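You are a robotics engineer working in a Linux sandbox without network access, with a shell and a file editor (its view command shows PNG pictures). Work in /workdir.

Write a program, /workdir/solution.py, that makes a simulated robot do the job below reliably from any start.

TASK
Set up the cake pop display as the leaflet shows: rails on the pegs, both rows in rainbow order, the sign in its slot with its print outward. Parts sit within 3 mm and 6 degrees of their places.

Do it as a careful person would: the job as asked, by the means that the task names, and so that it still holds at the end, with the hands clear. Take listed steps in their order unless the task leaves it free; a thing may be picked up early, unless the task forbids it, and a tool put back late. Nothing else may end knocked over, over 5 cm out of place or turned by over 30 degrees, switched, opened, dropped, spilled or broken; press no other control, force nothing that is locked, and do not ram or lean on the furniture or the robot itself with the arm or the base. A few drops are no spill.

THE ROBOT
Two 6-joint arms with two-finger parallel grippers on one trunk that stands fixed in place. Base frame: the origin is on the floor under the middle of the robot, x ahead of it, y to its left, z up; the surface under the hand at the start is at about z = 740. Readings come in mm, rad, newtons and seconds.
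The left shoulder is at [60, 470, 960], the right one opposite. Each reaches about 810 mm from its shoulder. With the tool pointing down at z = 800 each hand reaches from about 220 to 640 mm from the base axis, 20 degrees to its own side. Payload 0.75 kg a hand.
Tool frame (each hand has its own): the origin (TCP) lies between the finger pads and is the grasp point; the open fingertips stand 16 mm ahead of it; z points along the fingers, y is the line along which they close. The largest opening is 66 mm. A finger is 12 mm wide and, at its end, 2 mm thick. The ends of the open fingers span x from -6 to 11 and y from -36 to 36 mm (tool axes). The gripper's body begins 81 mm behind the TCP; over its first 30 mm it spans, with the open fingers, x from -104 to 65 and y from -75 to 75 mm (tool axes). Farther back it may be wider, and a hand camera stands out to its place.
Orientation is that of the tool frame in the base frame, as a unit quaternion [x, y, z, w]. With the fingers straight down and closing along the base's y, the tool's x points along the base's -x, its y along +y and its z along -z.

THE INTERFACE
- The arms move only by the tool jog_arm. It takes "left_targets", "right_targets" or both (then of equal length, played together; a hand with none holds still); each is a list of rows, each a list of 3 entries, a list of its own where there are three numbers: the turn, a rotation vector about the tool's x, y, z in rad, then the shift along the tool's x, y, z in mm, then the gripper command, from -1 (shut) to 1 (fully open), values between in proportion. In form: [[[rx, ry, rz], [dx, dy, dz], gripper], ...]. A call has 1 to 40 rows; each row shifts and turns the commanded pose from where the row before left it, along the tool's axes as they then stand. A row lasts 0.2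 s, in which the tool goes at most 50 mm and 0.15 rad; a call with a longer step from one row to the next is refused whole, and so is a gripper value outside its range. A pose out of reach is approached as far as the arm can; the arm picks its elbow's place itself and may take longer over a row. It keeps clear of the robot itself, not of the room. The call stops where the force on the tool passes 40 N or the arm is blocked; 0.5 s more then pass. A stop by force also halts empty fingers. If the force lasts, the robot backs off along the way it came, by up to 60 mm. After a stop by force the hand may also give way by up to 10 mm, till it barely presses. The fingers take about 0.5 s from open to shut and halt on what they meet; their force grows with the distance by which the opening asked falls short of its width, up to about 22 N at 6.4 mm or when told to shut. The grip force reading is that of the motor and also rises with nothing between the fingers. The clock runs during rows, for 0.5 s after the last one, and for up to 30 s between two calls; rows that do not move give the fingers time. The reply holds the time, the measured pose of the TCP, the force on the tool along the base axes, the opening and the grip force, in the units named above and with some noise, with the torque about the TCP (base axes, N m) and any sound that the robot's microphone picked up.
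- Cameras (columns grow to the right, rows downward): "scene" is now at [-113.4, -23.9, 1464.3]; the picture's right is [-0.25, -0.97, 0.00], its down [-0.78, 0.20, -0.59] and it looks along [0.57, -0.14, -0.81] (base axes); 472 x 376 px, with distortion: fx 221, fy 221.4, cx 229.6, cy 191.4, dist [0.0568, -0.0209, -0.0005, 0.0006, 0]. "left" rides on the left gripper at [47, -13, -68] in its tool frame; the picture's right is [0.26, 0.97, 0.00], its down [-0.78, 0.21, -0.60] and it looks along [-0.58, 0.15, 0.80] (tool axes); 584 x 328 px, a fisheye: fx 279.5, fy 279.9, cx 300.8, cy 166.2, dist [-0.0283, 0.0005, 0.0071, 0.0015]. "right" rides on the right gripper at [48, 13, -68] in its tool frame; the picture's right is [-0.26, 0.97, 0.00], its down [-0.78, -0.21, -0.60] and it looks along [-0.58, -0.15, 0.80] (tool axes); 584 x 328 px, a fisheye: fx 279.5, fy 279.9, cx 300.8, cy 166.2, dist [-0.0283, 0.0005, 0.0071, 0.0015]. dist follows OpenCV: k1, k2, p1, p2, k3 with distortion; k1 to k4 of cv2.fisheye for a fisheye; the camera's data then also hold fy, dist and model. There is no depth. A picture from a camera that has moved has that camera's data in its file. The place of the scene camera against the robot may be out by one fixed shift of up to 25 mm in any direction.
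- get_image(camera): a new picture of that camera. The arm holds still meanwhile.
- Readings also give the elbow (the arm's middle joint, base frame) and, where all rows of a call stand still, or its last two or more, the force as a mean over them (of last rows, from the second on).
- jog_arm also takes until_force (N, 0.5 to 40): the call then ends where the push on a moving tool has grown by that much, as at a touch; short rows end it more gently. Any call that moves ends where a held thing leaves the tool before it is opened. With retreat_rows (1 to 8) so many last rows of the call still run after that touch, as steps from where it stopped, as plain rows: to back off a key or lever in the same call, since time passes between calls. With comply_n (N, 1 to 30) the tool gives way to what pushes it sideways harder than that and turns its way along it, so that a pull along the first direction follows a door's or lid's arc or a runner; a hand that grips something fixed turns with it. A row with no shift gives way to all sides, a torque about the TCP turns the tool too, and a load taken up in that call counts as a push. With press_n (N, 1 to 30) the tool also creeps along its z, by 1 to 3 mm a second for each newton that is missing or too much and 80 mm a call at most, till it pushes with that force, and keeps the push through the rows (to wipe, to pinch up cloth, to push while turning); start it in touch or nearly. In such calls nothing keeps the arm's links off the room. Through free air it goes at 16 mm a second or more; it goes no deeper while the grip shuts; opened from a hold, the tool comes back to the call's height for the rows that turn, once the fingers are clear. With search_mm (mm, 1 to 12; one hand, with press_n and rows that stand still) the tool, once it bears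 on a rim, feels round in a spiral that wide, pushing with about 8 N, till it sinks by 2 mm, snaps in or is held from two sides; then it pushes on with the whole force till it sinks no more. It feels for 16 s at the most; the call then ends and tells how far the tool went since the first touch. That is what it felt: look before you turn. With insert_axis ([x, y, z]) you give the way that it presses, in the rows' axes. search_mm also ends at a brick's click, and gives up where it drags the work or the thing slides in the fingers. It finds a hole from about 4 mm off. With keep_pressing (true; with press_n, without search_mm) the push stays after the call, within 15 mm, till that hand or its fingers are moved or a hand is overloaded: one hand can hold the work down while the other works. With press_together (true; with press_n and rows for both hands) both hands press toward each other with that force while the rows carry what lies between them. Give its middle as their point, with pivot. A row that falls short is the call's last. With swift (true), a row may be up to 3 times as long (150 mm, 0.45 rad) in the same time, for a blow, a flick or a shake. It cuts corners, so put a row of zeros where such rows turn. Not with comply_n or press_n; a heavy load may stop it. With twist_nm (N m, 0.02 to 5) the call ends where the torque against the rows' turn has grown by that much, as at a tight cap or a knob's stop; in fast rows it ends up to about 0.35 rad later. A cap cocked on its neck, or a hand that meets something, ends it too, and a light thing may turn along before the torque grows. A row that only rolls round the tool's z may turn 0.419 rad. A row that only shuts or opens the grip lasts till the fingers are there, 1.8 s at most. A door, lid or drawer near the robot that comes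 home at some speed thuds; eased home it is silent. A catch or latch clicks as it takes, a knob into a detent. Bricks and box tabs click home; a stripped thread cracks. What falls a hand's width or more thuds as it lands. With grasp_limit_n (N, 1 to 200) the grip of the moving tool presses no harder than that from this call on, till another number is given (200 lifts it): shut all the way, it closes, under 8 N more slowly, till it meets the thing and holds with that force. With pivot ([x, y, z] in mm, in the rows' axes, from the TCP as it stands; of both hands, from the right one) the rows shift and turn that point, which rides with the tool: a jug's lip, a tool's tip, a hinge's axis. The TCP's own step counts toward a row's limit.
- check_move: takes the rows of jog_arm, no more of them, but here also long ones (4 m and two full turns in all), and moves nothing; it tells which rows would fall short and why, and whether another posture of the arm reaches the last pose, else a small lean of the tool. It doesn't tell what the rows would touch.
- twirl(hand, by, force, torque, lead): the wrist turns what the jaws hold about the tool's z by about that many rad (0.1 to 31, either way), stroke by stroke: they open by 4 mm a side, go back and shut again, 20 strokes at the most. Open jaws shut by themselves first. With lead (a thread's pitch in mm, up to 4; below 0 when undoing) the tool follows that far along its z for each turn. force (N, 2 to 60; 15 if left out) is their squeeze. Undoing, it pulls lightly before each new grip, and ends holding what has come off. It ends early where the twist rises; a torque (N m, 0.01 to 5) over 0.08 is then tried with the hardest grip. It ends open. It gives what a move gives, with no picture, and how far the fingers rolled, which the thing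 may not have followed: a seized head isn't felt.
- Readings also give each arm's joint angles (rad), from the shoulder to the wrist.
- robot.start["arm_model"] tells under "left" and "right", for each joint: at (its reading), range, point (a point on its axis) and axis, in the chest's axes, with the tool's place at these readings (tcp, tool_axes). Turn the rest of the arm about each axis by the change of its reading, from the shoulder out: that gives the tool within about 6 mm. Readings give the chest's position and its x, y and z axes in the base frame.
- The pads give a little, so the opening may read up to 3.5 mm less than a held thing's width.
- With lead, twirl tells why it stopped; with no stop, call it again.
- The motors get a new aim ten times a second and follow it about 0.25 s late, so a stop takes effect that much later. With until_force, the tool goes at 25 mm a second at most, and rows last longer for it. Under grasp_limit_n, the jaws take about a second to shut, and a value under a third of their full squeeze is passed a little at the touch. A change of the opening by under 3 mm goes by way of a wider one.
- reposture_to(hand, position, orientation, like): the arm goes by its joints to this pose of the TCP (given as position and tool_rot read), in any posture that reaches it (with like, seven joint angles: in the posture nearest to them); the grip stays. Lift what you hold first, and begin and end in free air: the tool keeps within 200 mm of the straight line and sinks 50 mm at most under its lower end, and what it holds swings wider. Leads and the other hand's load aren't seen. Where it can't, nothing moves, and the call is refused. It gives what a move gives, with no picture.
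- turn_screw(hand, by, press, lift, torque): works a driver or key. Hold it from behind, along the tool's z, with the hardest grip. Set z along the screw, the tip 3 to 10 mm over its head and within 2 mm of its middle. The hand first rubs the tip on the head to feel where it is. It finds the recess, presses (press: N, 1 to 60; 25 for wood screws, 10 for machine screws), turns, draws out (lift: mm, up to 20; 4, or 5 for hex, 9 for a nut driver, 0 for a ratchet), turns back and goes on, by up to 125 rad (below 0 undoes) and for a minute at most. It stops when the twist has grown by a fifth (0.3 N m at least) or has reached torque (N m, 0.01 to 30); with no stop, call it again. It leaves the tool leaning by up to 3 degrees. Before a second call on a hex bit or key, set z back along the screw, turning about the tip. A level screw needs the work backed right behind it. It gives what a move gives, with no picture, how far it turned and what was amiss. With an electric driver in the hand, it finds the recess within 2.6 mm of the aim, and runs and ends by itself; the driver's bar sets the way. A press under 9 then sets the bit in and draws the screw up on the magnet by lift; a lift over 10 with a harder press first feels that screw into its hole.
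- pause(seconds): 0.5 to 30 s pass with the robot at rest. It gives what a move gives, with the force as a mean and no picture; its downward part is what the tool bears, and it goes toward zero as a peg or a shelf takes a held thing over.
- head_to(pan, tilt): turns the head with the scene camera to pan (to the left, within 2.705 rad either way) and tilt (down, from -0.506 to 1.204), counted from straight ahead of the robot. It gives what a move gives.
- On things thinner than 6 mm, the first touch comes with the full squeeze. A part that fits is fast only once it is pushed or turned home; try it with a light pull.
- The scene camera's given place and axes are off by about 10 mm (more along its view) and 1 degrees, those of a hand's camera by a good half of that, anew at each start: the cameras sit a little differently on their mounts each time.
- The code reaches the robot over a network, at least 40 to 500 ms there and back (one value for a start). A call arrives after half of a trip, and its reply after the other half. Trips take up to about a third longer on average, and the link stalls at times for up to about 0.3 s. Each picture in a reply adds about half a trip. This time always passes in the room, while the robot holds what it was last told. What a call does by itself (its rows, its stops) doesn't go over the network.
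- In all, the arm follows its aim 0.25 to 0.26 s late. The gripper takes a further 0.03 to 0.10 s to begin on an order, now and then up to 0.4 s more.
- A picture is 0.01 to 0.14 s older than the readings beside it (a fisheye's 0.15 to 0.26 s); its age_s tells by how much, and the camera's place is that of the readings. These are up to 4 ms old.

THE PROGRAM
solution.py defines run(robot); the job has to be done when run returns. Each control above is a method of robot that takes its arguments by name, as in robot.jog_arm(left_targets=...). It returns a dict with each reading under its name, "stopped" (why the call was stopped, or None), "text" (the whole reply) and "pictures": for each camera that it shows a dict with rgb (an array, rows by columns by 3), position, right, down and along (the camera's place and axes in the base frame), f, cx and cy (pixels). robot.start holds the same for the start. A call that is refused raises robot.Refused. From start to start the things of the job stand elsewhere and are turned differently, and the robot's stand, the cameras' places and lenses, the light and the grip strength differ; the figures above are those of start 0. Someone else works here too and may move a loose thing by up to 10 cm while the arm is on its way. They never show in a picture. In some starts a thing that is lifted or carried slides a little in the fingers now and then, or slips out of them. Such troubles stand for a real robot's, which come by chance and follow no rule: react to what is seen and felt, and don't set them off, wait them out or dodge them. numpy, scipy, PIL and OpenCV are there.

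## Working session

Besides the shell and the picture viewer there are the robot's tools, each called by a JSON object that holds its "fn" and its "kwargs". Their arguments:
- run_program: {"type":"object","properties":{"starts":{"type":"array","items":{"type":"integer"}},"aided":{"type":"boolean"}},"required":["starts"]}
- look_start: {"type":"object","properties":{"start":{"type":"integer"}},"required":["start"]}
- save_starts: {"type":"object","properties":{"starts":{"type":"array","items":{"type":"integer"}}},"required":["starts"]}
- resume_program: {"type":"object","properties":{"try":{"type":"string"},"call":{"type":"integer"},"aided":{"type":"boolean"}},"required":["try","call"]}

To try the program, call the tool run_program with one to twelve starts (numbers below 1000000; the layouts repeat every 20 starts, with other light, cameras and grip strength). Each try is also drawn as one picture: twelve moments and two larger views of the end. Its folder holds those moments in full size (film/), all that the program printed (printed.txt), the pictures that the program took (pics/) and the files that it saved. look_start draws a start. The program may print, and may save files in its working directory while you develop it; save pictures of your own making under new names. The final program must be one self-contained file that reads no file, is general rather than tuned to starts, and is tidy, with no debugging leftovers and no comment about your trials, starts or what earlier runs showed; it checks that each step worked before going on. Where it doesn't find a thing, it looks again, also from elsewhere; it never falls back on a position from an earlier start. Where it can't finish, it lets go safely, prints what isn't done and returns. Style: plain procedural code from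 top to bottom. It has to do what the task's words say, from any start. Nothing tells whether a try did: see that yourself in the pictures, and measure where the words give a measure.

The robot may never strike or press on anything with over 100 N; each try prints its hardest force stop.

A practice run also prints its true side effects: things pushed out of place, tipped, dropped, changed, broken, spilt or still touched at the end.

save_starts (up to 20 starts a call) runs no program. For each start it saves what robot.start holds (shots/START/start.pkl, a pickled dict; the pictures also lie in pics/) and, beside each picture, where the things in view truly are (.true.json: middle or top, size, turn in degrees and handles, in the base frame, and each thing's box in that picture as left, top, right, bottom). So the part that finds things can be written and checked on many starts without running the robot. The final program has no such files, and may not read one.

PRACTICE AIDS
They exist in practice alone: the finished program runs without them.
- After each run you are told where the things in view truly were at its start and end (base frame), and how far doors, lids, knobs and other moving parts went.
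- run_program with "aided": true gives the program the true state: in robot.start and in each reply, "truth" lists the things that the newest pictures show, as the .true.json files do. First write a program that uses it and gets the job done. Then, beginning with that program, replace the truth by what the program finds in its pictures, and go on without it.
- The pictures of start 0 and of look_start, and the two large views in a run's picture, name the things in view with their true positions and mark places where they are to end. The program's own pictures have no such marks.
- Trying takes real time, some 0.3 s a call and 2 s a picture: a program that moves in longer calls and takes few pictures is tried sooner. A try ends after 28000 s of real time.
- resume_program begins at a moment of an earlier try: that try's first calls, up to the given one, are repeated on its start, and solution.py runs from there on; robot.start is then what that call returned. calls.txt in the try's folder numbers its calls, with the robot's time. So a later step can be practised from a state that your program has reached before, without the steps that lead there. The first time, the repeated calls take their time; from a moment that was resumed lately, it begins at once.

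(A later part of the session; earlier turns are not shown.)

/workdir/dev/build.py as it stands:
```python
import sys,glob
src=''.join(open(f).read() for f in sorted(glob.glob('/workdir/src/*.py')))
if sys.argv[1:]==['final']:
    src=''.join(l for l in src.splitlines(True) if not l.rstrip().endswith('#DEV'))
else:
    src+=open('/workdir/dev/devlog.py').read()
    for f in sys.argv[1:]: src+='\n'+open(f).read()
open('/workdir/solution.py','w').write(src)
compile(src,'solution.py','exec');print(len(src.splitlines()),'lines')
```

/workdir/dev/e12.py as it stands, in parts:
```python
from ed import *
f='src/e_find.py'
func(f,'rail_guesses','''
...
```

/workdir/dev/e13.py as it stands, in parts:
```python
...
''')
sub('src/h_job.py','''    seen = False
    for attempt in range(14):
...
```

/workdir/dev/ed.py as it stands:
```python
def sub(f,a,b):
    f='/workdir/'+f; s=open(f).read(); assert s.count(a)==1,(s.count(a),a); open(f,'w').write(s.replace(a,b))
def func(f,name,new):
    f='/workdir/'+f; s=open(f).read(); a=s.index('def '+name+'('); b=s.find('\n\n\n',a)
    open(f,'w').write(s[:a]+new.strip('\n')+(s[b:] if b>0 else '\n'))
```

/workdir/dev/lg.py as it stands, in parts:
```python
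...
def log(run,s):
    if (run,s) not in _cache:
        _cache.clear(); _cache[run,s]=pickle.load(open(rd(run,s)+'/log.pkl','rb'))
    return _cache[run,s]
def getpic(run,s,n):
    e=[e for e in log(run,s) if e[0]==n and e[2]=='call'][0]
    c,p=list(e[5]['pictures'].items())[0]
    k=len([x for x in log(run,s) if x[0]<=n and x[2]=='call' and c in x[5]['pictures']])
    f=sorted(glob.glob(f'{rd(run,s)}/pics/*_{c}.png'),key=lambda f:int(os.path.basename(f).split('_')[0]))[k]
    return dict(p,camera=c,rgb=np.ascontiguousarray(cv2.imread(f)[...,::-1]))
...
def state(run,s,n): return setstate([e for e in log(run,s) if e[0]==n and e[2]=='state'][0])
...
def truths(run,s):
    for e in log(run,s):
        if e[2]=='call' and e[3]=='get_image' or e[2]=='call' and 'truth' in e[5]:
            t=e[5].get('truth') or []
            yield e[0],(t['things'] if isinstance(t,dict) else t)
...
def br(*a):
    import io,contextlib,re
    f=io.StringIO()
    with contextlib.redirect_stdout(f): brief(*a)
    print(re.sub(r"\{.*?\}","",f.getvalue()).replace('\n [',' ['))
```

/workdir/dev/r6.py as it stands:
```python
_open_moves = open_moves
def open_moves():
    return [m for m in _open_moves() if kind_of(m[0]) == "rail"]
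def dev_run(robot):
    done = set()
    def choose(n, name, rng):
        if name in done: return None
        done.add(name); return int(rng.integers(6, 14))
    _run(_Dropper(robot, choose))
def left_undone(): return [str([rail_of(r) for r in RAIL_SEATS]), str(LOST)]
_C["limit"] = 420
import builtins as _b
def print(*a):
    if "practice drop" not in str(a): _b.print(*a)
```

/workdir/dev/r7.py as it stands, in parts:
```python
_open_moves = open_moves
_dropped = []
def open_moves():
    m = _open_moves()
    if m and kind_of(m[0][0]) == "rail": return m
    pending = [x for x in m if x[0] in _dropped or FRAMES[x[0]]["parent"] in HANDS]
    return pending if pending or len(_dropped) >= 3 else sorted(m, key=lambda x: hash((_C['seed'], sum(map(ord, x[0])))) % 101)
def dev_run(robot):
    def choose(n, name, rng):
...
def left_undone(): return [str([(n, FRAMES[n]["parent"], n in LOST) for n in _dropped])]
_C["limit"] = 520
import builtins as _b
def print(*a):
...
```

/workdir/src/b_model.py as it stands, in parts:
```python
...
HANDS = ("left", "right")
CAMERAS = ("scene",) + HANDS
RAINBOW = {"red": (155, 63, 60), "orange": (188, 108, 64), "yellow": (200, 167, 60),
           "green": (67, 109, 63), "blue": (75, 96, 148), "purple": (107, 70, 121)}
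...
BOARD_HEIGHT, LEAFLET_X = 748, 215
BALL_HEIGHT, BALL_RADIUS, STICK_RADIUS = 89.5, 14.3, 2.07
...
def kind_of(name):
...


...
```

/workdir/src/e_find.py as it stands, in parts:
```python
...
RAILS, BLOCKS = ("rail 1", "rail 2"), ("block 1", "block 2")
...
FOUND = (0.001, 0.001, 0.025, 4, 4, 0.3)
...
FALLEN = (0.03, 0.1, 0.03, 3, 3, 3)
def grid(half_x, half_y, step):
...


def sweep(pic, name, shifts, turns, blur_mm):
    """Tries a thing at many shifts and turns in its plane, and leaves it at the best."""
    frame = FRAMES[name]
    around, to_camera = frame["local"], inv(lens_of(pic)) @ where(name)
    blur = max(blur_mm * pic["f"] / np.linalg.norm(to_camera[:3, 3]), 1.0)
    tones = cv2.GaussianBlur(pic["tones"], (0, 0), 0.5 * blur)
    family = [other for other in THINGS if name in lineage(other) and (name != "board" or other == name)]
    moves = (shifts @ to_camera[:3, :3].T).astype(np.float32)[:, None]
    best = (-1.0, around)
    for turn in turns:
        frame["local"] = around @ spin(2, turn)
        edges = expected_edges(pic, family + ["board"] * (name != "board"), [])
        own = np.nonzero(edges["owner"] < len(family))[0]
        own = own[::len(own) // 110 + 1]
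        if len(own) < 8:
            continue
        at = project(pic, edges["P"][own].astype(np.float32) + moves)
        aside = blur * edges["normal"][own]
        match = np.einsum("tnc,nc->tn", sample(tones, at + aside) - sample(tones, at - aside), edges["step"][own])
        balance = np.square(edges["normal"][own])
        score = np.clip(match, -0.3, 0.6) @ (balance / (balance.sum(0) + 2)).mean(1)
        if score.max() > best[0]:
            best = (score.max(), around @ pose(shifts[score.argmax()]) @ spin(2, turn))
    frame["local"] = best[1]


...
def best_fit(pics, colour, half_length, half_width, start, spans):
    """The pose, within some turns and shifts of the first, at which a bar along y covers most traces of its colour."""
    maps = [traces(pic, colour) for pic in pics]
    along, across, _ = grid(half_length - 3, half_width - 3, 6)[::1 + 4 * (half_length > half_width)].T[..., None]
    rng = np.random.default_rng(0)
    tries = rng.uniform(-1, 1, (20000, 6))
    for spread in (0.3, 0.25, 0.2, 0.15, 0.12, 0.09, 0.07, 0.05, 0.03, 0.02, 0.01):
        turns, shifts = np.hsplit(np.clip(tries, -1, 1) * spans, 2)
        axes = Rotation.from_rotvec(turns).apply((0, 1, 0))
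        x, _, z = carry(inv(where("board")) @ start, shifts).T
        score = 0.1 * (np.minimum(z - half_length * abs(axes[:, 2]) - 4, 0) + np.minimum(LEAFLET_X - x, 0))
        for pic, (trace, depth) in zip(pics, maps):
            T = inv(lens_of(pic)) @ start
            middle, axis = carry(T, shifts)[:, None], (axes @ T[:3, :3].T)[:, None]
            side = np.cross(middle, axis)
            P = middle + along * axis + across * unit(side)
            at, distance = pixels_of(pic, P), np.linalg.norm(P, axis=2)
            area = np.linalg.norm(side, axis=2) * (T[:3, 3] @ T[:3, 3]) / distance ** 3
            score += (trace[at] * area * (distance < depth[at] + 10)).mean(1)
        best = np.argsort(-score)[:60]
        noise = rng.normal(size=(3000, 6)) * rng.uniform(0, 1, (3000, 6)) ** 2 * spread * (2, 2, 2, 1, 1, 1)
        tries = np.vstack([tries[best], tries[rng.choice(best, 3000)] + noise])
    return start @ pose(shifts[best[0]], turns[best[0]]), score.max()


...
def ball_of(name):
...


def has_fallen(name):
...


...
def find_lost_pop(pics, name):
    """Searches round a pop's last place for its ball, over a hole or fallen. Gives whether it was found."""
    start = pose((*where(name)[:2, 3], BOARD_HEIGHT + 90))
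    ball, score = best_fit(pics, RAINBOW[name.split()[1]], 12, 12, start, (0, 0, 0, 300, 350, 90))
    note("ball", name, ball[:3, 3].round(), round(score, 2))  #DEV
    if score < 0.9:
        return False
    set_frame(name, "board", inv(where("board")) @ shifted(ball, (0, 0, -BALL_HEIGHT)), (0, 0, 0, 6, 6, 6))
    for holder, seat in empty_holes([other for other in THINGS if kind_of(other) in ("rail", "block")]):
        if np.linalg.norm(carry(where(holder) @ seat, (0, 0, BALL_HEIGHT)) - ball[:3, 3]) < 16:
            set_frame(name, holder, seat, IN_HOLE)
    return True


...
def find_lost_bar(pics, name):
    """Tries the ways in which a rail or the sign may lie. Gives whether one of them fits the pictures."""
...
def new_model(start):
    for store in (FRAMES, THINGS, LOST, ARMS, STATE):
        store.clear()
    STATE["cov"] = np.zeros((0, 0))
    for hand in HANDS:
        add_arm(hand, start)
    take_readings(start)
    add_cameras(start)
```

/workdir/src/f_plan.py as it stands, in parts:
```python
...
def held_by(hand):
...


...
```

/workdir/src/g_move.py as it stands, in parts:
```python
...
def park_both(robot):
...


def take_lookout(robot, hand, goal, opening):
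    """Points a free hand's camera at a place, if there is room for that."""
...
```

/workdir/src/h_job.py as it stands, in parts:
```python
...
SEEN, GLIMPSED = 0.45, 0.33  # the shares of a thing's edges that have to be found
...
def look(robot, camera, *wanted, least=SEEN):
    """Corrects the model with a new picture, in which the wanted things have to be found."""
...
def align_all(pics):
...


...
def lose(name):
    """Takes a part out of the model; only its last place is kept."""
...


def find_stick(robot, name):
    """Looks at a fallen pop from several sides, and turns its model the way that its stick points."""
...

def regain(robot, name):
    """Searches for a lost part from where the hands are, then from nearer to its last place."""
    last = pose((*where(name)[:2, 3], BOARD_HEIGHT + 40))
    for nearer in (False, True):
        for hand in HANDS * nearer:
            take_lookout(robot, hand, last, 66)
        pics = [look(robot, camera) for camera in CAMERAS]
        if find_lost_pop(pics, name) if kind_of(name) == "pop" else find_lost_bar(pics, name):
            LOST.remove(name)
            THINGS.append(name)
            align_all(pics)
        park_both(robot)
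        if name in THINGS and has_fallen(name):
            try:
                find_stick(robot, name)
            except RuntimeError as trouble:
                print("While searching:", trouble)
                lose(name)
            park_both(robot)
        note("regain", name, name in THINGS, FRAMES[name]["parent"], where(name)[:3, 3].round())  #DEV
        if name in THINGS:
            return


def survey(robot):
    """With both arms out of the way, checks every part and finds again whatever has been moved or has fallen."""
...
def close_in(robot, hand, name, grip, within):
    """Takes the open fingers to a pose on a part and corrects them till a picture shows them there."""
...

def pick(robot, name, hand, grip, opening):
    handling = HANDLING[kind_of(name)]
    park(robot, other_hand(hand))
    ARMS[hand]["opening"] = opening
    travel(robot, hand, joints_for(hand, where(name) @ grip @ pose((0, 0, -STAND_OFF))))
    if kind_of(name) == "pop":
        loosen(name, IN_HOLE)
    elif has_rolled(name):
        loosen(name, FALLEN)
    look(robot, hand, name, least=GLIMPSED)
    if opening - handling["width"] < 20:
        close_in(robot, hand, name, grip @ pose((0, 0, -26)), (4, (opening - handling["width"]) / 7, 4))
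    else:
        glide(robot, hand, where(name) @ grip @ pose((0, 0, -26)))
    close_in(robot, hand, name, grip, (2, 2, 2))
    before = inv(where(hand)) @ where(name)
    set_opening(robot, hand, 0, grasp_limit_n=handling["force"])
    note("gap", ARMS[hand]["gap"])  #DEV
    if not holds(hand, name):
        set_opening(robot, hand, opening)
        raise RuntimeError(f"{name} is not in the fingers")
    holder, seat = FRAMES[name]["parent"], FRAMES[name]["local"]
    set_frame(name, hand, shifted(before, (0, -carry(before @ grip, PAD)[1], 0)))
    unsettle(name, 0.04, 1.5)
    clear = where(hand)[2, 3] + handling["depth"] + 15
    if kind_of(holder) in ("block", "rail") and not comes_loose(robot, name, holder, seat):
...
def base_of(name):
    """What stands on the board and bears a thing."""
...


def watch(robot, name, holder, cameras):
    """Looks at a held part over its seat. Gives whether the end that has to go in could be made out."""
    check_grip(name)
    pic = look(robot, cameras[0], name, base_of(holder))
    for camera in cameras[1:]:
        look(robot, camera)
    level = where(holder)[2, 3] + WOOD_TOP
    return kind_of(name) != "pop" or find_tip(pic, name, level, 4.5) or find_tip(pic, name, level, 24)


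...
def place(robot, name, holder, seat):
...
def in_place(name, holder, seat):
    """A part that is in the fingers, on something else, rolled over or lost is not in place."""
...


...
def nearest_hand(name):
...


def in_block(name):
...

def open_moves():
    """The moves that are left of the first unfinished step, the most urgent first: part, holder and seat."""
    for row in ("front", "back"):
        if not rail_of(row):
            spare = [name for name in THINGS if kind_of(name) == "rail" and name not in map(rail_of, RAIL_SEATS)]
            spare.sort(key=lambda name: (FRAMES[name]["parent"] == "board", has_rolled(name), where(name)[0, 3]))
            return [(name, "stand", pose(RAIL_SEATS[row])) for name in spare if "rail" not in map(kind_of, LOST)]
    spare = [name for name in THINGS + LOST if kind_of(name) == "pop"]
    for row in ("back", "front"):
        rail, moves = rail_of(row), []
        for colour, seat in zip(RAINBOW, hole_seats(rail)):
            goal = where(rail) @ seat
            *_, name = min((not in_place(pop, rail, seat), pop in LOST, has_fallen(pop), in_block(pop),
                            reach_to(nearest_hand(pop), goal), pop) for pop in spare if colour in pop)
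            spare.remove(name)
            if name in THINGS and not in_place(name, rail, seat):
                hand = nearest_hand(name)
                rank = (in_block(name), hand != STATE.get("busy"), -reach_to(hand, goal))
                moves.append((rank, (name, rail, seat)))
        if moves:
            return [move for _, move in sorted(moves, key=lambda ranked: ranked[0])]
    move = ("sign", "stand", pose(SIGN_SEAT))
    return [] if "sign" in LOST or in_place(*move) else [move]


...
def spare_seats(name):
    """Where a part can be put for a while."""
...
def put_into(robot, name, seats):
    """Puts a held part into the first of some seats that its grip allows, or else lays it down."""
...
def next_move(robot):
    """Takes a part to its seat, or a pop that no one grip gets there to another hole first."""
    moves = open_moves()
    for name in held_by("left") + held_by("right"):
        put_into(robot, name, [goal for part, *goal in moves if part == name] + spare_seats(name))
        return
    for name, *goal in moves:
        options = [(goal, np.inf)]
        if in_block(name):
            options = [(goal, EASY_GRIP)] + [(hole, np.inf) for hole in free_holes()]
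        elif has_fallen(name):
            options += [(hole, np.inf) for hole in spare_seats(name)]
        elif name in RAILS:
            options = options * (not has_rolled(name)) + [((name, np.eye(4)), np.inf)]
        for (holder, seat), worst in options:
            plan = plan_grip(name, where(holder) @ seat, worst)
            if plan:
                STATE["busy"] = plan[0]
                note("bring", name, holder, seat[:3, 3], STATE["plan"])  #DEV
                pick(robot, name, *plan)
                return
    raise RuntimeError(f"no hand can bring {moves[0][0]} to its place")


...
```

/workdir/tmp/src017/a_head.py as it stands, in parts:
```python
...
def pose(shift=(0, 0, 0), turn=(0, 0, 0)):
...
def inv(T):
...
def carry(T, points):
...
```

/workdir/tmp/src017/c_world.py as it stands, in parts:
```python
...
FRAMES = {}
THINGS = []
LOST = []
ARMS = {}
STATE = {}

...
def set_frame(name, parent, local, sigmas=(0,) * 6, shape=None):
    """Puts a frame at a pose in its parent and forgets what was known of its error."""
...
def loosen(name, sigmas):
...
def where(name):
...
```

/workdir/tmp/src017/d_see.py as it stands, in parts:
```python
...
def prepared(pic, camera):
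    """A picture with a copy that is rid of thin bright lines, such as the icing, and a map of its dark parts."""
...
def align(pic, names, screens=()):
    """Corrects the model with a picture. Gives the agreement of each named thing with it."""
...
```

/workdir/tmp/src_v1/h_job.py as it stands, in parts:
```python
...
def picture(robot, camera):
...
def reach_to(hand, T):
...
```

```bash
cd /workdir/dev; cat > e14.py <<'EOF'
from ed import *
# a lost pop: whole board, places that were looked at in vain are left out
sub('src/c_world.py','LOST = []\n','LOST = []\nMISTAKEN = []\n')
sub('src/e_find.py','for store in (FRAMES, THINGS, LOST, ARMS, STATE):','for store in (FRAMES, THINGS, LOST, MISTAKEN, ARMS, STATE):')
sub('src/e_find.py','''    along, across, _ = grid(half_length - 3, half_width - 3, 6)[::1 + 4 * (half_length > half_width)].T[..., None]
''','''    is_ball = half_length == half_width
    along, across, _ = grid(half_length - 3, half_width - 3, 6)[::1 if is_ball else 5].T[..., None]
''')
sub('src/e_find.py','''    tries = rng.uniform(-1, 1, (20000, 6))
''','''    tries = rng.uniform(-1, 1, (60000 if is_ball else 20000, 6))
''')
sub('src/e_find.py','''        for pic, (trace, depth) in zip(pics, maps):
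''','''        for place in MISTAKEN * is_ball:
            score -= 3 * (np.linalg.norm(carry(start, shifts) - place, axis=1) < 30)
        for pic, (trace, depth) in zip(pics, maps):
''')
sub('src/e_find.py','''            area = np.linalg.norm(side, axis=2) * (T[:3, 3] @ T[:3, 3]) / distance ** 3
''','''            area = 1 if is_ball else np.linalg.norm(side, axis=2) * (T[:3, 3] @ T[:3, 3]) / distance ** 3
''')
sub('src/e_find.py','''    """Searches round a pop's last place for its ball, over a hole or fallen. Gives whether it was found."""
    start = pose((*where(name)[:2, 3], BOARD_HEIGHT + 90))
    ball, score = best_fit(pics, RAINBOW[name.split()[1]], 12, 12, start, (0, 0, 0, 300, 350, 90))
''','''    """Searches on and round the board for a pop's ball, over a hole or fallen. Gives whether it was found."""
    start = pose(carry(where("board"), (20, 0, 90)))
    ball, score = best_fit(pics, RAINBOW[name.split()[1]], 12, 12, start, (0, 0, 0, 270, 520, 90))
''')
EOF
python e14.py; cat > t_b4.py <<'EOF'
exec(open('lg.py').read())
f=lambda a:','.join('%.0f'%x for x in np.ravel(a))
r=20
for s in map(int,sys.argv[1:]):
    L=log(r,s);T=dict(truths(r,s));print('==',s)
    def true(n,name,c):
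        for k in sorted(T,key=lambda k:abs(k-n)):
            ts=[t for t in T[k] if name.split()[1] in t['name'] and t.get('tilt',0)>10]
            if ts: return min(ts,key=lambda t:np.linalg.norm(t['centre']-c))
        return {'centre':np.zeros(3)}
    for e in [e for e in L if e[2]=='ball'][:9]:
        n,name=e[0],e[3]
        state(r,s,n); pics=[prepared(getpic(r,s,n-2+k),c) for k,c in enumerate(CAMERAS)]; align(pics[2],THINGS)
        out=[]
        note=lambda *a: out.append(a)
        find_lost_pop(pics,name); b,sc=out[0][2:]
        t=true(n,name,b)
        print(f"#{n} {name} was {f(e[4])} {e[5]} now {f(b)} {sc} d {np.linalg.norm(t['centre']-b):.0f}")
EOF
python t_b4.py 0 2 3 4 > /tmp/a.txt & python t_b4.py 6 8 12 > /tmp/b.txt; wait; cat /tmp/a.txt /tmp/b.txt
```

```text
== 0
#82 pop green 2 was 472,-325,759 0.01 now 447,-572,924 0.0 d 632
#87 pop green 2 was 502,140,913 0.0 now 353,341,842 0.0 d 808
#108 pop green 2 was 378,-514,928 0.0 now 453,-572,915 0.0 d 625
#113 pop green 2 was 479,-341,842 0.1 now 476,468,809 0.13 d 822
#118 pop yellow 1 was 540,-236,766 1.72 now 541,-236,765 2.0 d 33
#144 pop green 2 was 457,-317,760 0.02 now 502,36,759 0.0 d 499
#149 pop green 2 was 550,-477,919 0.0 now 461,186,862 0.14 d 629
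#154 pop yellow 2 was 476,239,791 1.27 now 476,239,791 1.49 d 35
#167 pop green 2 was 405,-523,900 0.0 now 459,-572,910 0.0 d 619
== 2
#78 pop red 2 was 535,79,865 2.74 now 541,80,861 2.99 d 35
#104 pop blue 2 was 446,-254,797 1.79 now 457,-255,786 2.0 d 38
#129 pop blue 1 was 492,88,825 2.46 now 494,88,822 2.96 d 36
== 3
#76 pop blue 2 was 481,-222,769 1.61 now 481,-222,769 2.06 d 33
#101 pop orange 2 was 447,119,770 2.21 now 448,118,768 2.81 d 34
#127 pop red 2 was 359,137,771 1.65 now 363,137,767 2.0 d 36
== 4
#75 pop purple 2 was 438,-275,793 2.24 now 440,-275,790 2.72 d 31
#102 pop yellow 2 was 476,-227,775 2.66 now 479,-229,771 3.0 d 37
#127 pop orange 2 was 513,420,768 0.96 now 523,426,760 1.34 d 292
#135 pop orange 2 was 534,134,768 2.21 now 529,427,763 1.68 d 292
== 6
#76 pop red 1 was 431,242,791 1.74 now 435,242,785 2.14 d 40
#101 pop red 2 was 382,-221,770 2.03 now 382,-221,768 1.9 d 37
#126 pop orange 1 was 341,273,922 1.52 now 581,352,754 1.29 d 228
#134 pop orange 1 was 159,-54,928 1.59 now 419,263,838 2.45 d 107
#184 pop orange 1 was 458,154,771 1.49 now 464,154,767 2.88 d 34
#194 pop orange 2 was 393,-195,770 2.23 now 394,-196,769 2.0 d 38
#207 pop purple 1 was 540,260,840 1.37 now 540,260,840 1.79 d 1032
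== 8
#79 pop yellow 1 was 539,-208,812 0.92 now 531,411,761 1.24 d 637
#87 pop yellow 1 was 581,-229,767 0.65 now 581,-229,766 1.14 d 42
#108 pop yellow 1 was 544,-215,805 0.86 now 598,-231,753 1.02 d 25
#113 pop yellow 1 was 580,-228,766 0.64 now 580,-228,766 1.17 d 43
#118 pop blue 2 was 604,-124,754 0.46 now 604,-123,754 0.74 d 38
#123 pop blue 2 was 602,-122,756 0.75 now 608,-123,752 1.61 d 34
#143 pop yellow 1 was 374,42,761 1.45 now 468,378,753 1.47 d 616
#153 pop blue 2 was 604,-124,755 0.35 now 604,-124,754 0.56 d 39
#158 pop blue 2 was 605,-123,755 0.75 now 608,-124,753 1.62 d 35
== 12
#90 pop red 2 was 464,151,770 2.12 now 464,152,769 3.0 d 36
#116 pop blue 2 was 481,-149,825 2.55 now 483,-149,823 3.0 d 38
#141 pop orange 1 was 381,274,799 1.79 now 392,274,778 1.97 d 35
```

```bash
cd /workdir/dev; cat > e15.py <<'EOF'
from ed import *
func('src/h_job.py','regain','''def regain(robot, name):
    """Searches for a lost part from where the hands are, then from nearer to its last place."""
    last = FRAMES[name]["local"]
    for nearer in (False, True) * (2 if kind_of(name) == "pop" else 1):
        for hand in HANDS * nearer:
            take_lookout(robot, hand, where("board") @ pose((*last[:2, 3], 40)), 66)
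        pics = [look(robot, camera) for camera in CAMERAS]
        if find_lost_pop(pics, name) if kind_of(name) == "pop" else find_lost_bar(pics, name):
            LOST.remove(name)
            THINGS.append(name)
            align_all(pics)
        park_both(robot)
        if name in THINGS and has_fallen(name):
            try:
                find_stick(robot, name)
            except RuntimeError as trouble:
                print("While searching:", trouble)
                MISTAKEN.append(ball_of(name))
                lose(name)
                set_frame(name, "board", last)
            park_both(robot)
        note("regain", name, name in THINGS, FRAMES[name]["parent"], where(name)[:3, 3].round())  #DEV
        if name in THINGS:
            return
''')
sub('src/h_job.py','''def pick(robot, name, hand, grip, opening):
''','''def check_ends(robot, name):
    """From close by, a rail looks the same at each of its holes; so the head's camera checks where its ends are."""
    before = FRAMES[name]["local"]
    sweep(picture(robot, "scene"), name, grid(0, 104, 4), [0], 5)
    note("ends", (FRAMES[name]["local"] - before)[:3, 3].round(), STATE["sweep"].round(2))  #DEV
    if np.linalg.norm((FRAMES[name]["local"] - before)[:3, 3]) > 20:
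        loosen(name, FOUND)
        raise RuntimeError(f"{name} has been moved along")
    FRAMES[name]["local"] = before


def pick(robot, name, hand, grip, opening):
''')
sub('src/h_job.py','''    close_in(robot, hand, name, grip, (2, 2, 2))
''','''    close_in(robot, hand, name, grip, (2, 2, 2))
    if name in RAILS and FRAMES[name]["parent"] == "board":
        check_ends(robot, name)
''')
sub('src/h_job.py','''        loosen(name, FALLEN)
    look(robot, hand, name, least=GLIMPSED)
''','''        loosen(name, FALLEN)
    planned = inv(where("board")) @ where(name)
    look(robot, hand, name, least=GLIMPSED)
    if np.linalg.norm((where(name) - where("board") @ planned)[:3, 3]) > 9:
        raise RuntimeError(f"{name} has been moved")
''')
sub('src/e_find.py','''        if score.max() > best[0]:
''','''        STATE["sweep"] = score  #DEV
        if score.max() > best[0]:
''')
sub('src/h_job.py','''    pic = look(robot, cameras[0], name, base_of(holder))
''','''    pic = look(robot, cameras[0], name, base_of(holder), least=0.25 if kind_of(name) == "pop" else SEEN)
''')
sub('src/h_job.py','''            spare.remove(name)
            if name in THINGS and not in_place(name, rail, seat):
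                hand = nearest_hand(name)
                rank = (in_block(name), hand != STATE.get("busy"), -reach_to(hand, goal))
                moves.append((rank, (name, rail, seat)))
''','''            fit = [pop for pop in spare if colour in pop and pop in THINGS and (pop == name or has_fallen(pop))]
            spare.remove(name)
            for pop in [] if in_place(name, rail, seat) else fit:
                hand = nearest_hand(pop)
                rank = (in_block(pop), hand != STATE.get("busy"), -reach_to(hand, goal))
                moves.append((rank, (pop, rail, seat)))
''')
sub('src/h_job.py','''    for name in held_by("left") + held_by("right"):
        put_into(robot, name, [goal for part, *goal in moves if part == name] + spare_seats(name))
        return
''','''    for name in held_by("left") + held_by("right"):
        STATE["tries"] += 1
        goals = [goal for part, *goal in moves if part == name and (STATE["tries"] < 4 or name == "sign")]
        put_into(robot, name, goals + spare_seats(name))
        return
''')
sub('src/h_job.py','''                STATE["busy"] = plan[0]
''','''                STATE.update(busy=plan[0], tries=0)
''')
EOF
python e15.py; grep -n "def open_moves" -A28 ../src/h_job.py
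```

```text
461:def open_moves():
462-    """The moves that are left of the first unfinished step, the most urgent first: part, holder and seat."""
463-    for row in ("front", "back"):
464-        if not rail_of(row):
465-            spare = [name for name in THINGS if kind_of(name) == "rail" and name not in map(rail_of, RAIL_SEATS)]
466-            spare.sort(key=lambda name: (FRAMES[name]["parent"] == "board", has_rolled(name), where(name)[0, 3]))
467-            return [(name, "stand", pose(RAIL_SEATS[row])) for name in spare if "rail" not in map(kind_of, LOST)]
468-    spare = [name for name in THINGS + LOST if kind_of(name) == "pop"]
469-    for row in ("back", "front"):
470-        rail, moves = rail_of(row), []
471-        for colour, seat in zip(RAINBOW, hole_seats(rail)):
472-            goal = where(rail) @ seat
473-            *_, name = min((not in_place(pop, rail, seat), pop in LOST, has_fallen(pop), in_block(pop),
474-                            reach_to(nearest_hand(pop), goal), pop) for pop in spare if colour in pop)
475-            fit = [pop for pop in spare if colour in pop and pop in THINGS and (pop == name or has_fallen(pop))]
476-            spare.remove(name)
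477-            for pop in [] if in_place(name, rail, seat) else fit:
478-                hand = nearest_hand(pop)
479-                rank = (in_block(pop), hand != STATE.get("busy"), -reach_to(hand, goal))
480-                moves.append((rank, (pop, rail, seat)))
481-        if moves:
482-            return [move for _, move in sorted(moves, key=lambda ranked: ranked[0])]
483-    move = ("sign", "stand", pose(SIGN_SEAT))
484-    return [] if "sign" in LOST or in_place(*move) else [move]
485-
486-
487-def free_holes():
488-    """The rails' empty holes, first those that both hands reach best."""
489-    holes = empty_holes([rail for rail in map(rail_of, RAIL_SEATS) if rail])
```

```bash
cd /workdir/dev; sed -i 's/_C\["limit"\] = 520/_C["limit"] = 480/' r7.py; python build.py drop.py r7.py
```

```text
1958 lines
```

{"fn": "run_program", "kwargs": {"starts": [1,2,3,4,6,12], "aided": true}}

```text
start 1: the program ran to its end; ended at 194 s after 129 calls; force stops 0; side effects: none; picture: runs/021_start1/film.png
truly, at the start (base frame, mm): stepped display stand middle [489.0, -30.0, 794.0], turned -90.0 degrees; wooden rail middle [363.0, -30.0, 761.0], turned -90.0 degrees; wooden rail middle [295.0, -30.0, 761.0], turned -90.0 degrees; red cake pop middle [408.0, 201.0, 806.0], turned -90.0 degrees; orange cake pop middle [408.0, 263.0, 806.0], turned -90.0 degrees; yellow cake pop middle [528.0, 202.0, 806.0], turned -90.0 degrees; green cake pop middle [468.0, 261.0, 806.0], turned -90.0 degrees; blue cake pop middle [468.0, 201.0, 806.0], turned -90.0 degrees; purple cake pop middle [528.0, 261.0, 806.0], turned -90.0 degrees; red cake pop middle [468.0, -261.0, 805.0], turned -90.0 degrees; orange cake pop middle [468.0, -321.0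, 805.0], turned -90.0 degrees; yellow cake pop middle [528.0, -261.0, 805.0], turned -90.0 degrees; green cake pop middle [528.0, -320.0, 805.0], turned -90.0 degrees; blue cake pop middle [408.0, -261.0, 805.0], turned -90.0 degrees; purple cake pop middle [408.0, -321.0, 805.0], turned -90.0 degrees; name sign middle [311.0, -302.0, 774.0], turned -90.0 degrees
truly, at the end (base frame, mm): stepped display stand middle [489.0, -30.0, 795.0], turned -90.0 degrees; wooden rail middle [535.0, -30.0, 837.0], turned -90.0 degrees; wooden rail middle [477.0, -30.0, 795.0], turned -90.0 degrees; red cake pop middle [408.0, 200.0, 806.0], turned -90.0 degrees; orange cake pop middle [447.0, 141.0, 758.0], turned -79.0 degrees; yellow cake pop middle [528.0, 201.0, 806.0], turned -90.0 degrees; green cake pop middle [468.0, 260.0, 806.0], turned -90.0 degrees; blue cake pop middle [468.0, 200.0, 806.0], turned -90.0 degrees; purple cake pop middle [528.0, 260.0, 806.0], turned -90.0 degrees; red cake pop middle [469.0, -260.0, 805.0], turned -90.0 degrees; orange cake pop middle [469.0, -320.0, 805.0], turned -90.0 degrees; yellow cake pop middle [528.0, -260.0, 805.0], turned -91.0 degrees; green cake pop middle [529.0, -319.0, 805.0], turned -90.0 degrees; blue cake pop middle [409.0, -260.0, 805.0], turned -90.0 degrees; purple cake pop middle [409.0, -320.0, 805.0], turned -91.0 degrees; name sign middle [311.0, -302.0, 774.0], turned -90.0 degrees
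drop pop orange 2 row 18 [497. 141. 917.]
Looking again: no hand can bring pop orange 2 to its place
Looking again: no hand can bring pop orange 2 to its place
Looking again: no hand can bring pop orange 2 to its place
Looking again: no hand can bring pop orange 2 to its place
Looking again: no hand can bring pop orange 2 to its place
Looking again: no hand can bring pop orange 2 to its place
Looking again: no hand can bring pop orange 2 to its place
Looking again: no hand can bring pop orange 2 to its place
Looking again: no hand can bring pop orange 2 to its place
Looking again: no hand can bring pop orange 2 to its place
Looking again: no hand can bring pop orange 2 to its place
Looking again: no hand can bring pop orange 2 to its place
Looking again: no hand can bring pop orange 2 to its place
Looking again: no hand can bring pop orange 2 to its place
Looking again: no hand can bring pop orange 2 to its place
Not done: [('pop orange 2', 'board', False)].
t 114.9 calls 129 cpu 95

start 2: the program ran to its end; ended at 280 s after 179 calls; force stops 0; side effects: none; picture: runs/021_start2/film.png
truly, at the start (base frame, mm): stepped display stand middle [495.0, -39.0, 794.0], turned -90.0 degrees; wooden rail middle [369.0, -40.0, 761.0], turned -90.0 degrees; wooden rail middle [301.0, -40.0, 761.0], turned -90.0 degrees; red cake pop middle [412.0, 194.0, 806.0], turned -90.0 degrees; orange cake pop middle [412.0, 254.0, 806.0], turned -90.0 degrees; yellow cake pop middle [532.0, 195.0, 806.0], turned -90.0 degrees; green cake pop middle [471.0, 253.0, 806.0], turned -90.0 degrees; blue cake pop middle [472.0, 195.0, 806.0], turned -90.0 degrees; purple cake pop middle [531.0, 253.0, 806.0], turned -90.0 degrees; red cake pop middle [475.0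, -269.0, 805.0], turned -90.0 degrees; orange cake pop middle [476.0, -329.0, 805.0], turned -90.0 degrees; yellow cake pop middle [535.0, -269.0, 805.0], turned -90.0 degrees; green cake pop middle [536.0, -329.0, 805.0], turned -90.0 degrees; blue cake pop middle [415.0, -270.0, 805.0], turned -90.0 degrees; purple cake pop middle [416.0, -330.0, 805.0], turned -90.0 degrees; name sign middle [319.0, -312.0, 774.0], turned -90.0 degrees
truly, at the end (base frame, mm): stepped display stand middle [495.0, -39.0, 794.0], turned -90.0 degrees; wooden rail middle [540.0, -39.0, 837.0], turned -90.0 degrees; wooden rail middle [483.0, -39.0, 795.0], turned -89.0 degrees; red cake pop middle [412.0, 195.0, 806.0], turned -90.0 degrees; orange cake pop middle [412.0, 255.0, 806.0], turned -90.0 degrees; yellow cake pop middle [532.0, 196.0, 806.0], turned -90.0 degrees; green cake pop middle [472.0, 251.0, 806.0], turned -89.0 degrees; blue cake pop middle [472.0, 196.0, 806.0], turned -90.0 degrees; purple cake pop middle [532.0, 251.0, 806.0], turned -88.0 degrees; red cake pop middle [477.0, -262.0, 805.0], turned -70.0 degrees; orange cake pop middle [479.0, -323.0, 805.0], turned -93.0 degrees; yellow cake pop middle [538.0, -14.0, 881.0], turned 151.0 degrees; green cake pop middle [672.0, -209.0, 749.0], turned 84.0 degrees; blue cake pop middle [423.0, -260.0, 805.0], turned -93.0 degrees; purple cake pop middle [420.0, -320.0, 805.0], turned -93.0 degrees; name sign middle [319.0, -312.0, 774.0], turned -90.0 degrees
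drop pop yellow 2 row 12 [ 536. -266.  844.]
While searching: pop yellow 2 not seen where expected
drop pop green 2 row 21 [ 550. -200.  873.]
Looking again: no hand can bring pop green 2 to its place
Looking again: no hand can bring pop green 2 to its place
Looking again: no hand can bring pop green 2 to its place
Looking again: no hand can bring pop green 2 to its place
Looking again: no hand can bring pop green 2 to its place
Looking again: no hand can bring pop green 2 to its place
Looking again: no hand can bring pop green 2 to its place
Looking again: no hand can bring pop green 2 to its place
Looking again: no hand can bring pop green 2 to its place
Looking again: no hand can bring pop green 2 to its place
Looking again: no hand can bring pop green 2 to its place
Looking again: no hand can bring pop green 2 to its place
Looking again: no hand can bring pop green 2 to its place
Looking again: no hand can bring pop green 2 to its place
Not done: [('pop yellow 2', 'rail 1', False), ('pop green 2', 'board', False)].
t 221.0 calls 179 cpu 85

start 3: the program ran to its end; ended at 325 s after 228 calls; force stops 0; side effects: none; picture: runs/021_start3/film.png
truly, at the start (base frame, mm): stepped display stand middle [493.0, -53.0, 794.0], turned -87.0 degrees; wooden rail middle [367.0, -59.0, 760.0], turned -87.0 degrees; wooden rail middle [299.0, -62.0, 760.0], turned -87.0 degrees; red cake pop middle [398.0, 177.0, 805.0], turned -87.0 degrees; orange cake pop middle [395.0, 236.0, 805.0], turned -87.0 degrees; yellow cake pop middle [518.0, 182.0, 805.0], turned -87.0 degrees; green cake pop middle [455.0, 239.0, 805.0], turned -87.0 degrees; blue cake pop middle [458.0, 179.0, 805.0], turned -87.0 degrees; purple cake pop middle [515.0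, 242.0, 805.0], turned -87.0 degrees; red cake pop middle [479.0, -284.0, 805.0], turned -87.0 degrees; orange cake pop middle [482.0, -344.0, 805.0], turned -87.0 degrees; yellow cake pop middle [539.0, -281.0, 805.0], turned -87.0 degrees; green cake pop middle [542.0, -341.0, 805.0], turned -87.0 degrees; blue cake pop middle [419.0, -287.0, 805.0], turned -87.0 degrees; purple cake pop middle [422.0, -347.0, 805.0], turned -87.0 degrees; name sign middle [328.0, -333.0, 774.0], turned -87.0 degrees
truly, at the end (base frame, mm): stepped display stand middle [493.0, -53.0, 794.0], turned -87.0 degrees; wooden rail middle [539.0, -50.0, 836.0], turned -87.0 degrees; wooden rail middle [481.0, -53.0, 794.0], turned -87.0 degrees; red cake pop middle [536.0, 62.0, 880.0], turned -112.0 degrees; orange cake pop middle [534.0, 17.0, 880.0], turned -90.0 degrees; yellow cake pop middle [518.0, 182.0, 805.0], turned -87.0 degrees; green cake pop middle [455.0, 239.0, 805.0], turned -87.0 degrees; blue cake pop middle [458.0, 179.0, 805.0], turned -87.0 degrees; purple cake pop middle [515.0, 242.0, 805.0], turned -87.0 degrees; red cake pop middle [482.0, -284.0, 805.0], turned -88.0 degrees; orange cake pop middle [482.0, -344.0, 805.0], turned -87.0 degrees; yellow cake pop middle [539.0, -281.0, 805.0], turned -87.0 degrees; green cake pop middle [542.0, -341.0, 805.0], turned -87.0 degrees; blue cake pop middle [540.0, -118.0, 880.0], turned -140.0 degrees; purple cake pop middle [420.0, -348.0, 805.0], turned -64.0 degrees; name sign middle [328.0, -333.0, 774.0], turned -87.0 degrees
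drop pop blue 2 row 13 [ 448. -260.  874.]
drop pop red 2 row 16 [501.  93. 895.]
drop pop orange 1 row 10 [395. 242. 830.]
Not done: [('pop blue 2', 'rail 1', False), ('pop red 2', 'rail 1', False), ('pop orange 1', 'rail 1', False)].
t 324.1 calls 228 cpu 49

start 4: the program ran to its end; ended at 230 s after 164 calls; force stops 0; side effects: none; picture: runs/021_start4/film.png
truly, at the start (base frame, mm): stepped display stand middle [494.0, -52.0, 794.0], turned -88.0 degrees; wooden rail middle [368.0, -56.0, 760.0], turned -88.0 degrees; wooden rail middle [300.0, -59.0, 760.0], turned -88.0 degrees; red cake pop middle [402.0, 178.0, 805.0], turned -88.0 degrees; orange cake pop middle [400.0, 238.0, 805.0], turned -88.0 degrees; yellow cake pop middle [522.0, 182.0, 805.0], turned -88.0 degrees; green cake pop middle [460.0, 240.0, 805.0], turned -88.0 degrees; blue cake pop middle [462.0, 180.0, 805.0], turned -88.0 degrees; purple cake pop middle [520.0, 242.0, 805.0], turned -88.0 degrees; red cake pop middle [477.0, -284.0, 805.0], turned -88.0 degrees; orange cake pop middle [479.0, -344.0, 805.0], turned -88.0 degrees; yellow cake pop middle [537.0, -282.0, 805.0], turned -88.0 degrees; green cake pop middle [539.0, -342.0, 805.0], turned -88.0 degrees; blue cake pop middle [417.0, -286.0, 805.0], turned -88.0 degrees; purple cake pop middle [419.0, -345.0, 805.0], turned -88.0 degrees; name sign middle [325.0, -330.0, 774.0], turned -88.0 degrees
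truly, at the end (base frame, mm): stepped display stand middle [494.0, -52.0, 794.0], turned -88.0 degrees; wooden rail middle [540.0, -51.0, 836.0], turned -88.0 degrees; wooden rail middle [482.0, -53.0, 794.0], turned -88.0 degrees; red cake pop middle [402.0, 178.0, 805.0], turned -88.0 degrees; orange cake pop middle [400.0, 238.0, 805.0], turned -88.0 degrees; yellow cake pop middle [522.0, 182.0, 805.0], turned -88.0 degrees; green cake pop middle [460.0, 240.0, 805.0], turned -88.0 degrees; blue cake pop middle [462.0, 180.0, 805.0], turned -88.0 degrees; purple cake pop middle [520.0, 242.0, 805.0], turned -88.0 degrees; red cake pop middle [477.0, -284.0, 805.0], turned -88.0 degrees; orange cake pop middle [479.0, -344.0, 805.0], turned -88.0 degrees; yellow cake pop middle [537.0, -282.0, 805.0], turned -88.0 degrees; green cake pop middle [557.0, -82.0, 775.0], turned 28.0 degrees; blue cake pop middle [417.0, -285.0, 805.0], turned -88.0 degrees; purple cake pop middle [419.0, -345.0, 805.0], turned -88.0 degrees; name sign middle [325.0, -330.0, 774.0], turned -88.0 degrees
Looking again: rail 2 has left the fingers
Looking again: the right arm stopped: stopped in row 1 (right hand): the held thing left the tool; the commanded pose is now the measured one
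drop pop green 2 row 22 [548. -89. 967.]
Looking again: no hand can bring pop green 2 to its place
Looking again: no hand can bring pop green 2 to its place
Looking again: no hand can bring pop green 2 to its place
Looking again: no hand can bring pop green 2 to its place
Looking again: no hand can bring pop green 2 to its place
Looking again: no hand can bring pop green 2 to its place
Looking again: no hand can bring pop green 2 to its place
Looking again: no hand can bring pop green 2 to its place
Looking again: no hand can bring pop green 2 to its place
Looking again: no hand can bring pop green 2 to its place
Looking again: no hand can bring pop green 2 to its place
Looking again: no hand can bring pop green 2 to its place
Looking again: no hand can bring pop green 2 to its place
Not done: [('pop green 2', 'board', False)].
t 169.0 calls 164 cpu 82

start 6: the program ran to its end; ended at 484 s after 289 calls; force stops 0; side effects: none; picture: runs/021_start6/film.png
truly, at the start (base frame, mm): stepped display stand middle [496.0, -34.0, 794.0], turned -91.0 degrees; wooden rail middle [370.0, -33.0, 761.0], turned -91.0 degrees; wooden rail middle [302.0, -32.0, 761.0], turned -91.0 degrees; red cake pop middle [418.0, 199.0, 806.0], turned -91.0 degrees; orange cake pop middle [418.0, 260.0, 806.0], turned -91.0 degrees; yellow cake pop middle [538.0, 199.0, 806.0], turned -91.0 degrees; green cake pop middle [478.0, 257.0, 806.0], turned -91.0 degrees; blue cake pop middle [478.0, 200.0, 806.0], turned -91.0 degrees; purple cake pop middle [538.0, 256.0, 806.0], turned -91.0 degrees; red cake pop middle [472.0, -264.0, 805.0], turned -91.0 degrees; orange cake pop middle [471.0, -324.0, 805.0], turned -91.0 degrees; yellow cake pop middle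 [531.0, -266.0, 805.0], turned -91.0 degrees; green cake pop middle [531.0, -325.0, 805.0], turned -91.0 degrees; blue cake pop middle [412.0, -264.0, 805.0], turned -91.0 degrees; purple cake pop middle [411.0, -324.0, 805.0], turned -91.0 degrees; name sign middle [314.0, -304.0, 774.0], turned -91.0 degrees
truly, at the end (base frame, mm): stepped display stand middle [496.0, -34.0, 794.0], turned -91.0 degrees; wooden rail middle [542.0, -35.0, 837.0], turned -91.0 degrees; wooden rail middle [484.0, -34.0, 795.0], turned -91.0 degrees; red cake pop middle [418.0, 197.0, 806.0], turned -91.0 degrees; orange cake pop middle [419.0, 261.0, 806.0], turned -88.0 degrees; yellow cake pop middle [538.0, 200.0, 806.0], turned -91.0 degrees; green cake pop middle [543.0, -60.0, 881.0], turned 79.0 degrees; blue cake pop middle [478.0, 200.0, 806.0], turned -91.0 degrees; purple cake pop middle [539.0, 255.0, 806.0], turned -90.0 degrees; red cake pop middle [472.0, -263.0, 805.0], turned -91.0 degrees; orange cake pop middle [472.0, -324.0, 805.0], turned -91.0 degrees; yellow cake pop middle [498.0, -247.0, 785.0], turned -167.0 degrees; green cake pop middle [659.0, -86.0, 749.0], turned 116.0 degrees; blue cake pop middle [412.0, -263.0, 805.0], turned -91.0 degrees; purple cake pop middle [412.0, -323.0, 805.0], turned -91.0 degrees; name sign middle [314.0, -304.0, 774.0], turned -91.0 degrees
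drop pop green 2 row 21 [ 559. -134.  916.]
drop pop green 1 row 12 [484. 252. 853.]
drop pop yellow 1 row 18 [ 526. -206.  872.]
Looking again: no hand can bring pop yellow 1 to its place
Looking again: no hand can bring pop yellow 1 to its place
Looking again: no hand can bring pop yellow 1 to its place
f held_by(hand) else 1.0)
    ~~~~~^^^^^^^^^^^^^^^^^^^^^^^^^^^^^^^^^^^^^^^^^^^^^^^^^^^^^^^^^^^^^^^^^^^^^^
  File "solution.py", line 1233, in drive
    send(robot, hand, paced(hand, np.array(aims), pace))
    ~~~~^^^^^^^^^^^^^^^^^^^^^^^^^^^^^^^^^^^^^^^^^^^^^^^^
  File "solution.py", line 1194, in send
    reply = robot.jog_arm(**{hand + "_targets": rows}, **options)
  File "solution.py", line 1939, in jog_arm
    return s._r.jog_arm(**kw)
           ~~~~~~~~~~~~^^^^^^
  File "solution.py", line 1895, in call
    if _C["t"] > _C.get("limit", 1000): raise KeyboardInterrupt("time limit")
                                        ^^^^^^^^^^^^^^^^^^^^^^^^^^^^^^^^^^^^^
KeyboardInterrupt: time limit

t 483.6 calls 289 cpu 142

start 12: the program ran to its end; ended at 298 s after 198 calls; force stops 0; side effects: none; picture: runs/021_start12/film.png
truly, at the start (base frame, mm): stepped display stand middle [489.0, -30.0, 794.0], turned -90.0 degrees; wooden rail middle [363.0, -30.0, 761.0], turned -90.0 degrees; wooden rail middle [295.0, -30.0, 761.0], turned -90.0 degrees; red cake pop middle [408.0, 201.0, 806.0], turned -90.0 degrees; orange cake pop middle [408.0, 262.0, 806.0], turned -90.0 degrees; yellow cake pop middle [528.0, 202.0, 806.0], turned -90.0 degrees; green cake pop middle [468.0, 260.0, 806.0], turned -90.0 degrees; blue cake pop middle [468.0, 200.0, 806.0], turned -90.0 degrees; purple cake pop middle [528.0, 260.0, 806.0], turned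 -90.0 degrees; red cake pop middle [468.0, -261.0, 805.0], turned -90.0 degrees; orange cake pop middle [468.0, -321.0, 805.0], turned -90.0 degrees; yellow cake pop middle [528.0, -261.0, 805.0], turned -90.0 degrees; green cake pop middle [528.0, -321.0, 805.0], turned -90.0 degrees; blue cake pop middle [408.0, -261.0, 805.0], turned -90.0 degrees; purple cake pop middle [408.0, -321.0, 805.0], turned -90.0 degrees; name sign middle [311.0, -302.0, 774.0], turned -90.0 degrees
truly, at the end (base frame, mm): stepped display stand middle [489.0, -30.0, 794.0], turned -90.0 degrees; wooden rail middle [535.0, -30.0, 837.0], turned -90.0 degrees; wooden rail middle [478.0, -30.0, 795.0], turned -90.0 degrees; red cake pop middle [537.0, 84.0, 881.0], turned 112.0 degrees; orange cake pop middle [408.0, 263.0, 806.0], turned -92.0 degrees; yellow cake pop middle [528.0, 203.0, 806.0], turned -109.0 degrees; green cake pop middle [468.0, 258.0, 806.0], turned -90.0 degrees; blue cake pop middle [388.0, 119.0, 757.0], turned -79.0 degrees; purple cake pop middle [528.0, 258.0, 806.0], turned -90.0 degrees; red cake pop middle [469.0, -259.0, 805.0], turned -92.0 degrees; orange cake pop middle [469.0, -319.0, 805.0], turned -93.0 degrees; yellow cake pop middle [529.0, -259.0, 805.0], turned -92.0 degrees; green cake pop middle [529.0, -319.0, 805.0], turned -92.0 degrees; blue cake pop middle [444.0, -189.0, 766.0], turned -107.0 degrees; purple cake pop middle [409.0, -319.0, 805.0], turned -93.0 degrees; name sign middle [311.0, -302.0, 774.0], turned -90.0 degrees
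drop pop red 2 row 21 [535.  86. 927.]
drop pop blue 2 row 12 [ 454. -208.  826.]
While searching: pop blue 2 not seen where expected
Looking again: no hand can bring pop blue 2 to its place
Looking again: no hand can bring pop blue 2 to its place
Looking again: no hand can bring pop blue 2 to its place
Looking again: no hand can bring pop blue 2 to its place
Looking again: no hand can bring pop blue 2 to its place
Looking again: no hand can bring pop blue 2 to its place
Looking again: no hand can bring pop blue 2 to its place
Looking again: no hand can bring pop blue 2 to its place
Looking again: no hand can bring pop blue 2 to its place
Looking again: no hand can bring pop blue 2 to its place
Looking again: no hand can bring pop blue 2 to its place
Looking again: no hand can bring pop blue 2 to its place
Looking again: no hand can bring pop blue 2 to its place
Looking again: no hand can bring pop blue 2 to its place
Not done: [('pop red 2', 'rail 1', False), ('pop blue 2', 'board', False)].
t 231.5 calls 198 cpu 108
```

```bash
cd /workdir/dev; cat > q.py <<'EOF'
exec(open('lg.py').read())
for s in (1,2,3,4,6,12):
    for e in log(21,s):
        if e[2]=='ends': sc=e[4];print(s,e[3],sc.max(),max(sc[:21].max(),sc[32:].max()))
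br(21,12,62,150)
last=None
for n,T in truths(21,12):
    b=[(t['centre']) for t in T if 'blue' in t['name'] and t['centre'][1]>0]
    if b and (last is None or np.linalg.norm(np.subtract(b[0],last))>5): print(n,b); last=b[0]
EOF
python q.py | cut -c1-1100
```

```text
1 [0. 0. 0.] 0.43 0.25
1 [0. 0. 0.] 0.45 0.23
2 [0. 0. 0.] 0.39 0.23
2 [0. 0. 0.] 0.42 0.24
3 [0. 0. 0.] 0.43 0.26
3 [0. 0. 0.] 0.44 0.23
4 [0. 0. 0.] 0.38 0.23
4 [0. 0. 0.] 0.38 0.23
4 [0. 0. 0.] 0.41 0.23
6 [0. 0. 0.] 0.39 0.22
6 [0. 0. 0.] 0.4 0.22
12 [0. 0. 0.] 0.35 0.21
12 [0. 0. 0.] 0.43 0.25
12  G(-0.2,1.5,-0.2) 75 G(-0.6,1.3,-0.3) gap27.8 [#65 ease [ 0.1 -0.5  2. ] [ 1.  3. -2.] [-19. -44.   0.]] [#66 ease [-0.6  0.3 10.9] [ 5.  5. -1.] [-19. -44.   0.]] 100/94 [#70 drop pop red 2 [[  0.99   0.01  -0.1  535.48] [  0.     1.     0.07  85.89] [  0.1   -0.07   0.99 927.3 ] [  0.     0.     0.     1.  ]]] [#71 trouble the left arm stopped: practice drop] [#75 ball pop red 2 [485. 194. 788.] 2.47] 57 82 75 [#81 stick [485. 194. 790.] [-0.63 -0.7  -0.34] 2.26] [#82 regain pop red 2 True board [429. 131. 759.]] [#83 survey [] ] [#85 views ] [#85 lost []]
#85 t110 pop red 2->rail 1 115 left g10/52: 64 G(-0.2,-0.8,-0.6) 83 G(-1.2,-0.8,0.6) gap28.1 100/50 100/91 L(0.5,-3.8,14.6|22) L(-0.4,-0.3,4.9|17) 100/90 [#98 seek -13] 100/91 L(-0.3,-1.9,7.1|149) L(0.7,0.3,4.3|5) 100/80 L(1.6,0.5,5.4|5) L(-0.9,0.6,5.0|1) L(-0.8,0.1,4.7|1) 100/78 L(-0.4,0.6,4.6|5) 100/67 #107bite(0.9,0.1,5.9) 100/68 #109down(0.8,-0.1,-1.8) 91 #112seated(0.0,-0.0,-0.0)
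#112 t145 pop blue 2->rail 1 -69 right g2/52: 75 G(-0.4,-0.3,-0.3) 79 G(-0.6,-1.1,-0.1) gap27.5 [#120 ease [0.4 0.4 3.3] [ 6.  1. -1.] [  2. -26.   0.]] [#121 ease [-0.7  0.2 11. ] [ 7.  4. -3.] [  2. -26.   0.]] [#123 drop pop blue 2 [[   0.96    0.28   -0.02  453.88] [  -0.28    0.96   -0.   -208.21] [   0.02    0.01    1.    826.18] [   0.      0.      0.      1.  ]]] [#124 trouble the right arm stopped: practice drop] [#129 ball pop blue 2 [604. 361. 752.] 2.02] [#131 missing left ] 16 [#132 regain pop blue 2 False board [ 454. -208.  826.]] [#137 ball pop blue 2 [ 478. -199.  766.] 1.94] 79 73 79 [#145 stick [ 480. -199.  762.] [-0.94  0.32  0.11] 2.76] [#146 regain pop blue 2 True board [ 396. -170.  772.]] [#147 survey [] ] [#149 views ] [#149 lost ['pop blue 1']]

1 [[468.0, 200.0, 806.0]]
92 [[468.0, 196.0, 812.0]]
93 [[388.0, 119.0, 757.0]]
```

```bash
cd /workdir/dev; cat > e16.py <<'EOF'
from ed import *
sub('src/h_job.py','''def open_moves():
''','''def is_caught(name):
    """Whether a fallen pop lies under another one's ball, which it would take along when lifted."""
    line = carry(where(name), np.outer(np.linspace(0, BALL_HEIGHT, 20), (0, 0, 1)))
    return any(np.linalg.norm((line - ball_of(other))[:, :2], axis=1).min() < BALL_RADIUS + 8
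               for other in THINGS if kind_of(other) == "pop" and not has_fallen(other))


def open_moves():
''')
sub('src/h_job.py','''            options += [(hole, np.inf) for hole in spare_seats(name)]
''','''            options = [(hole, np.inf) for hole in [goal] + spare_seats(name) if not is_caught(name)]
''')
EOF
python e16.py; python build.py drop.py r6.py
```

```text
1961 lines
```

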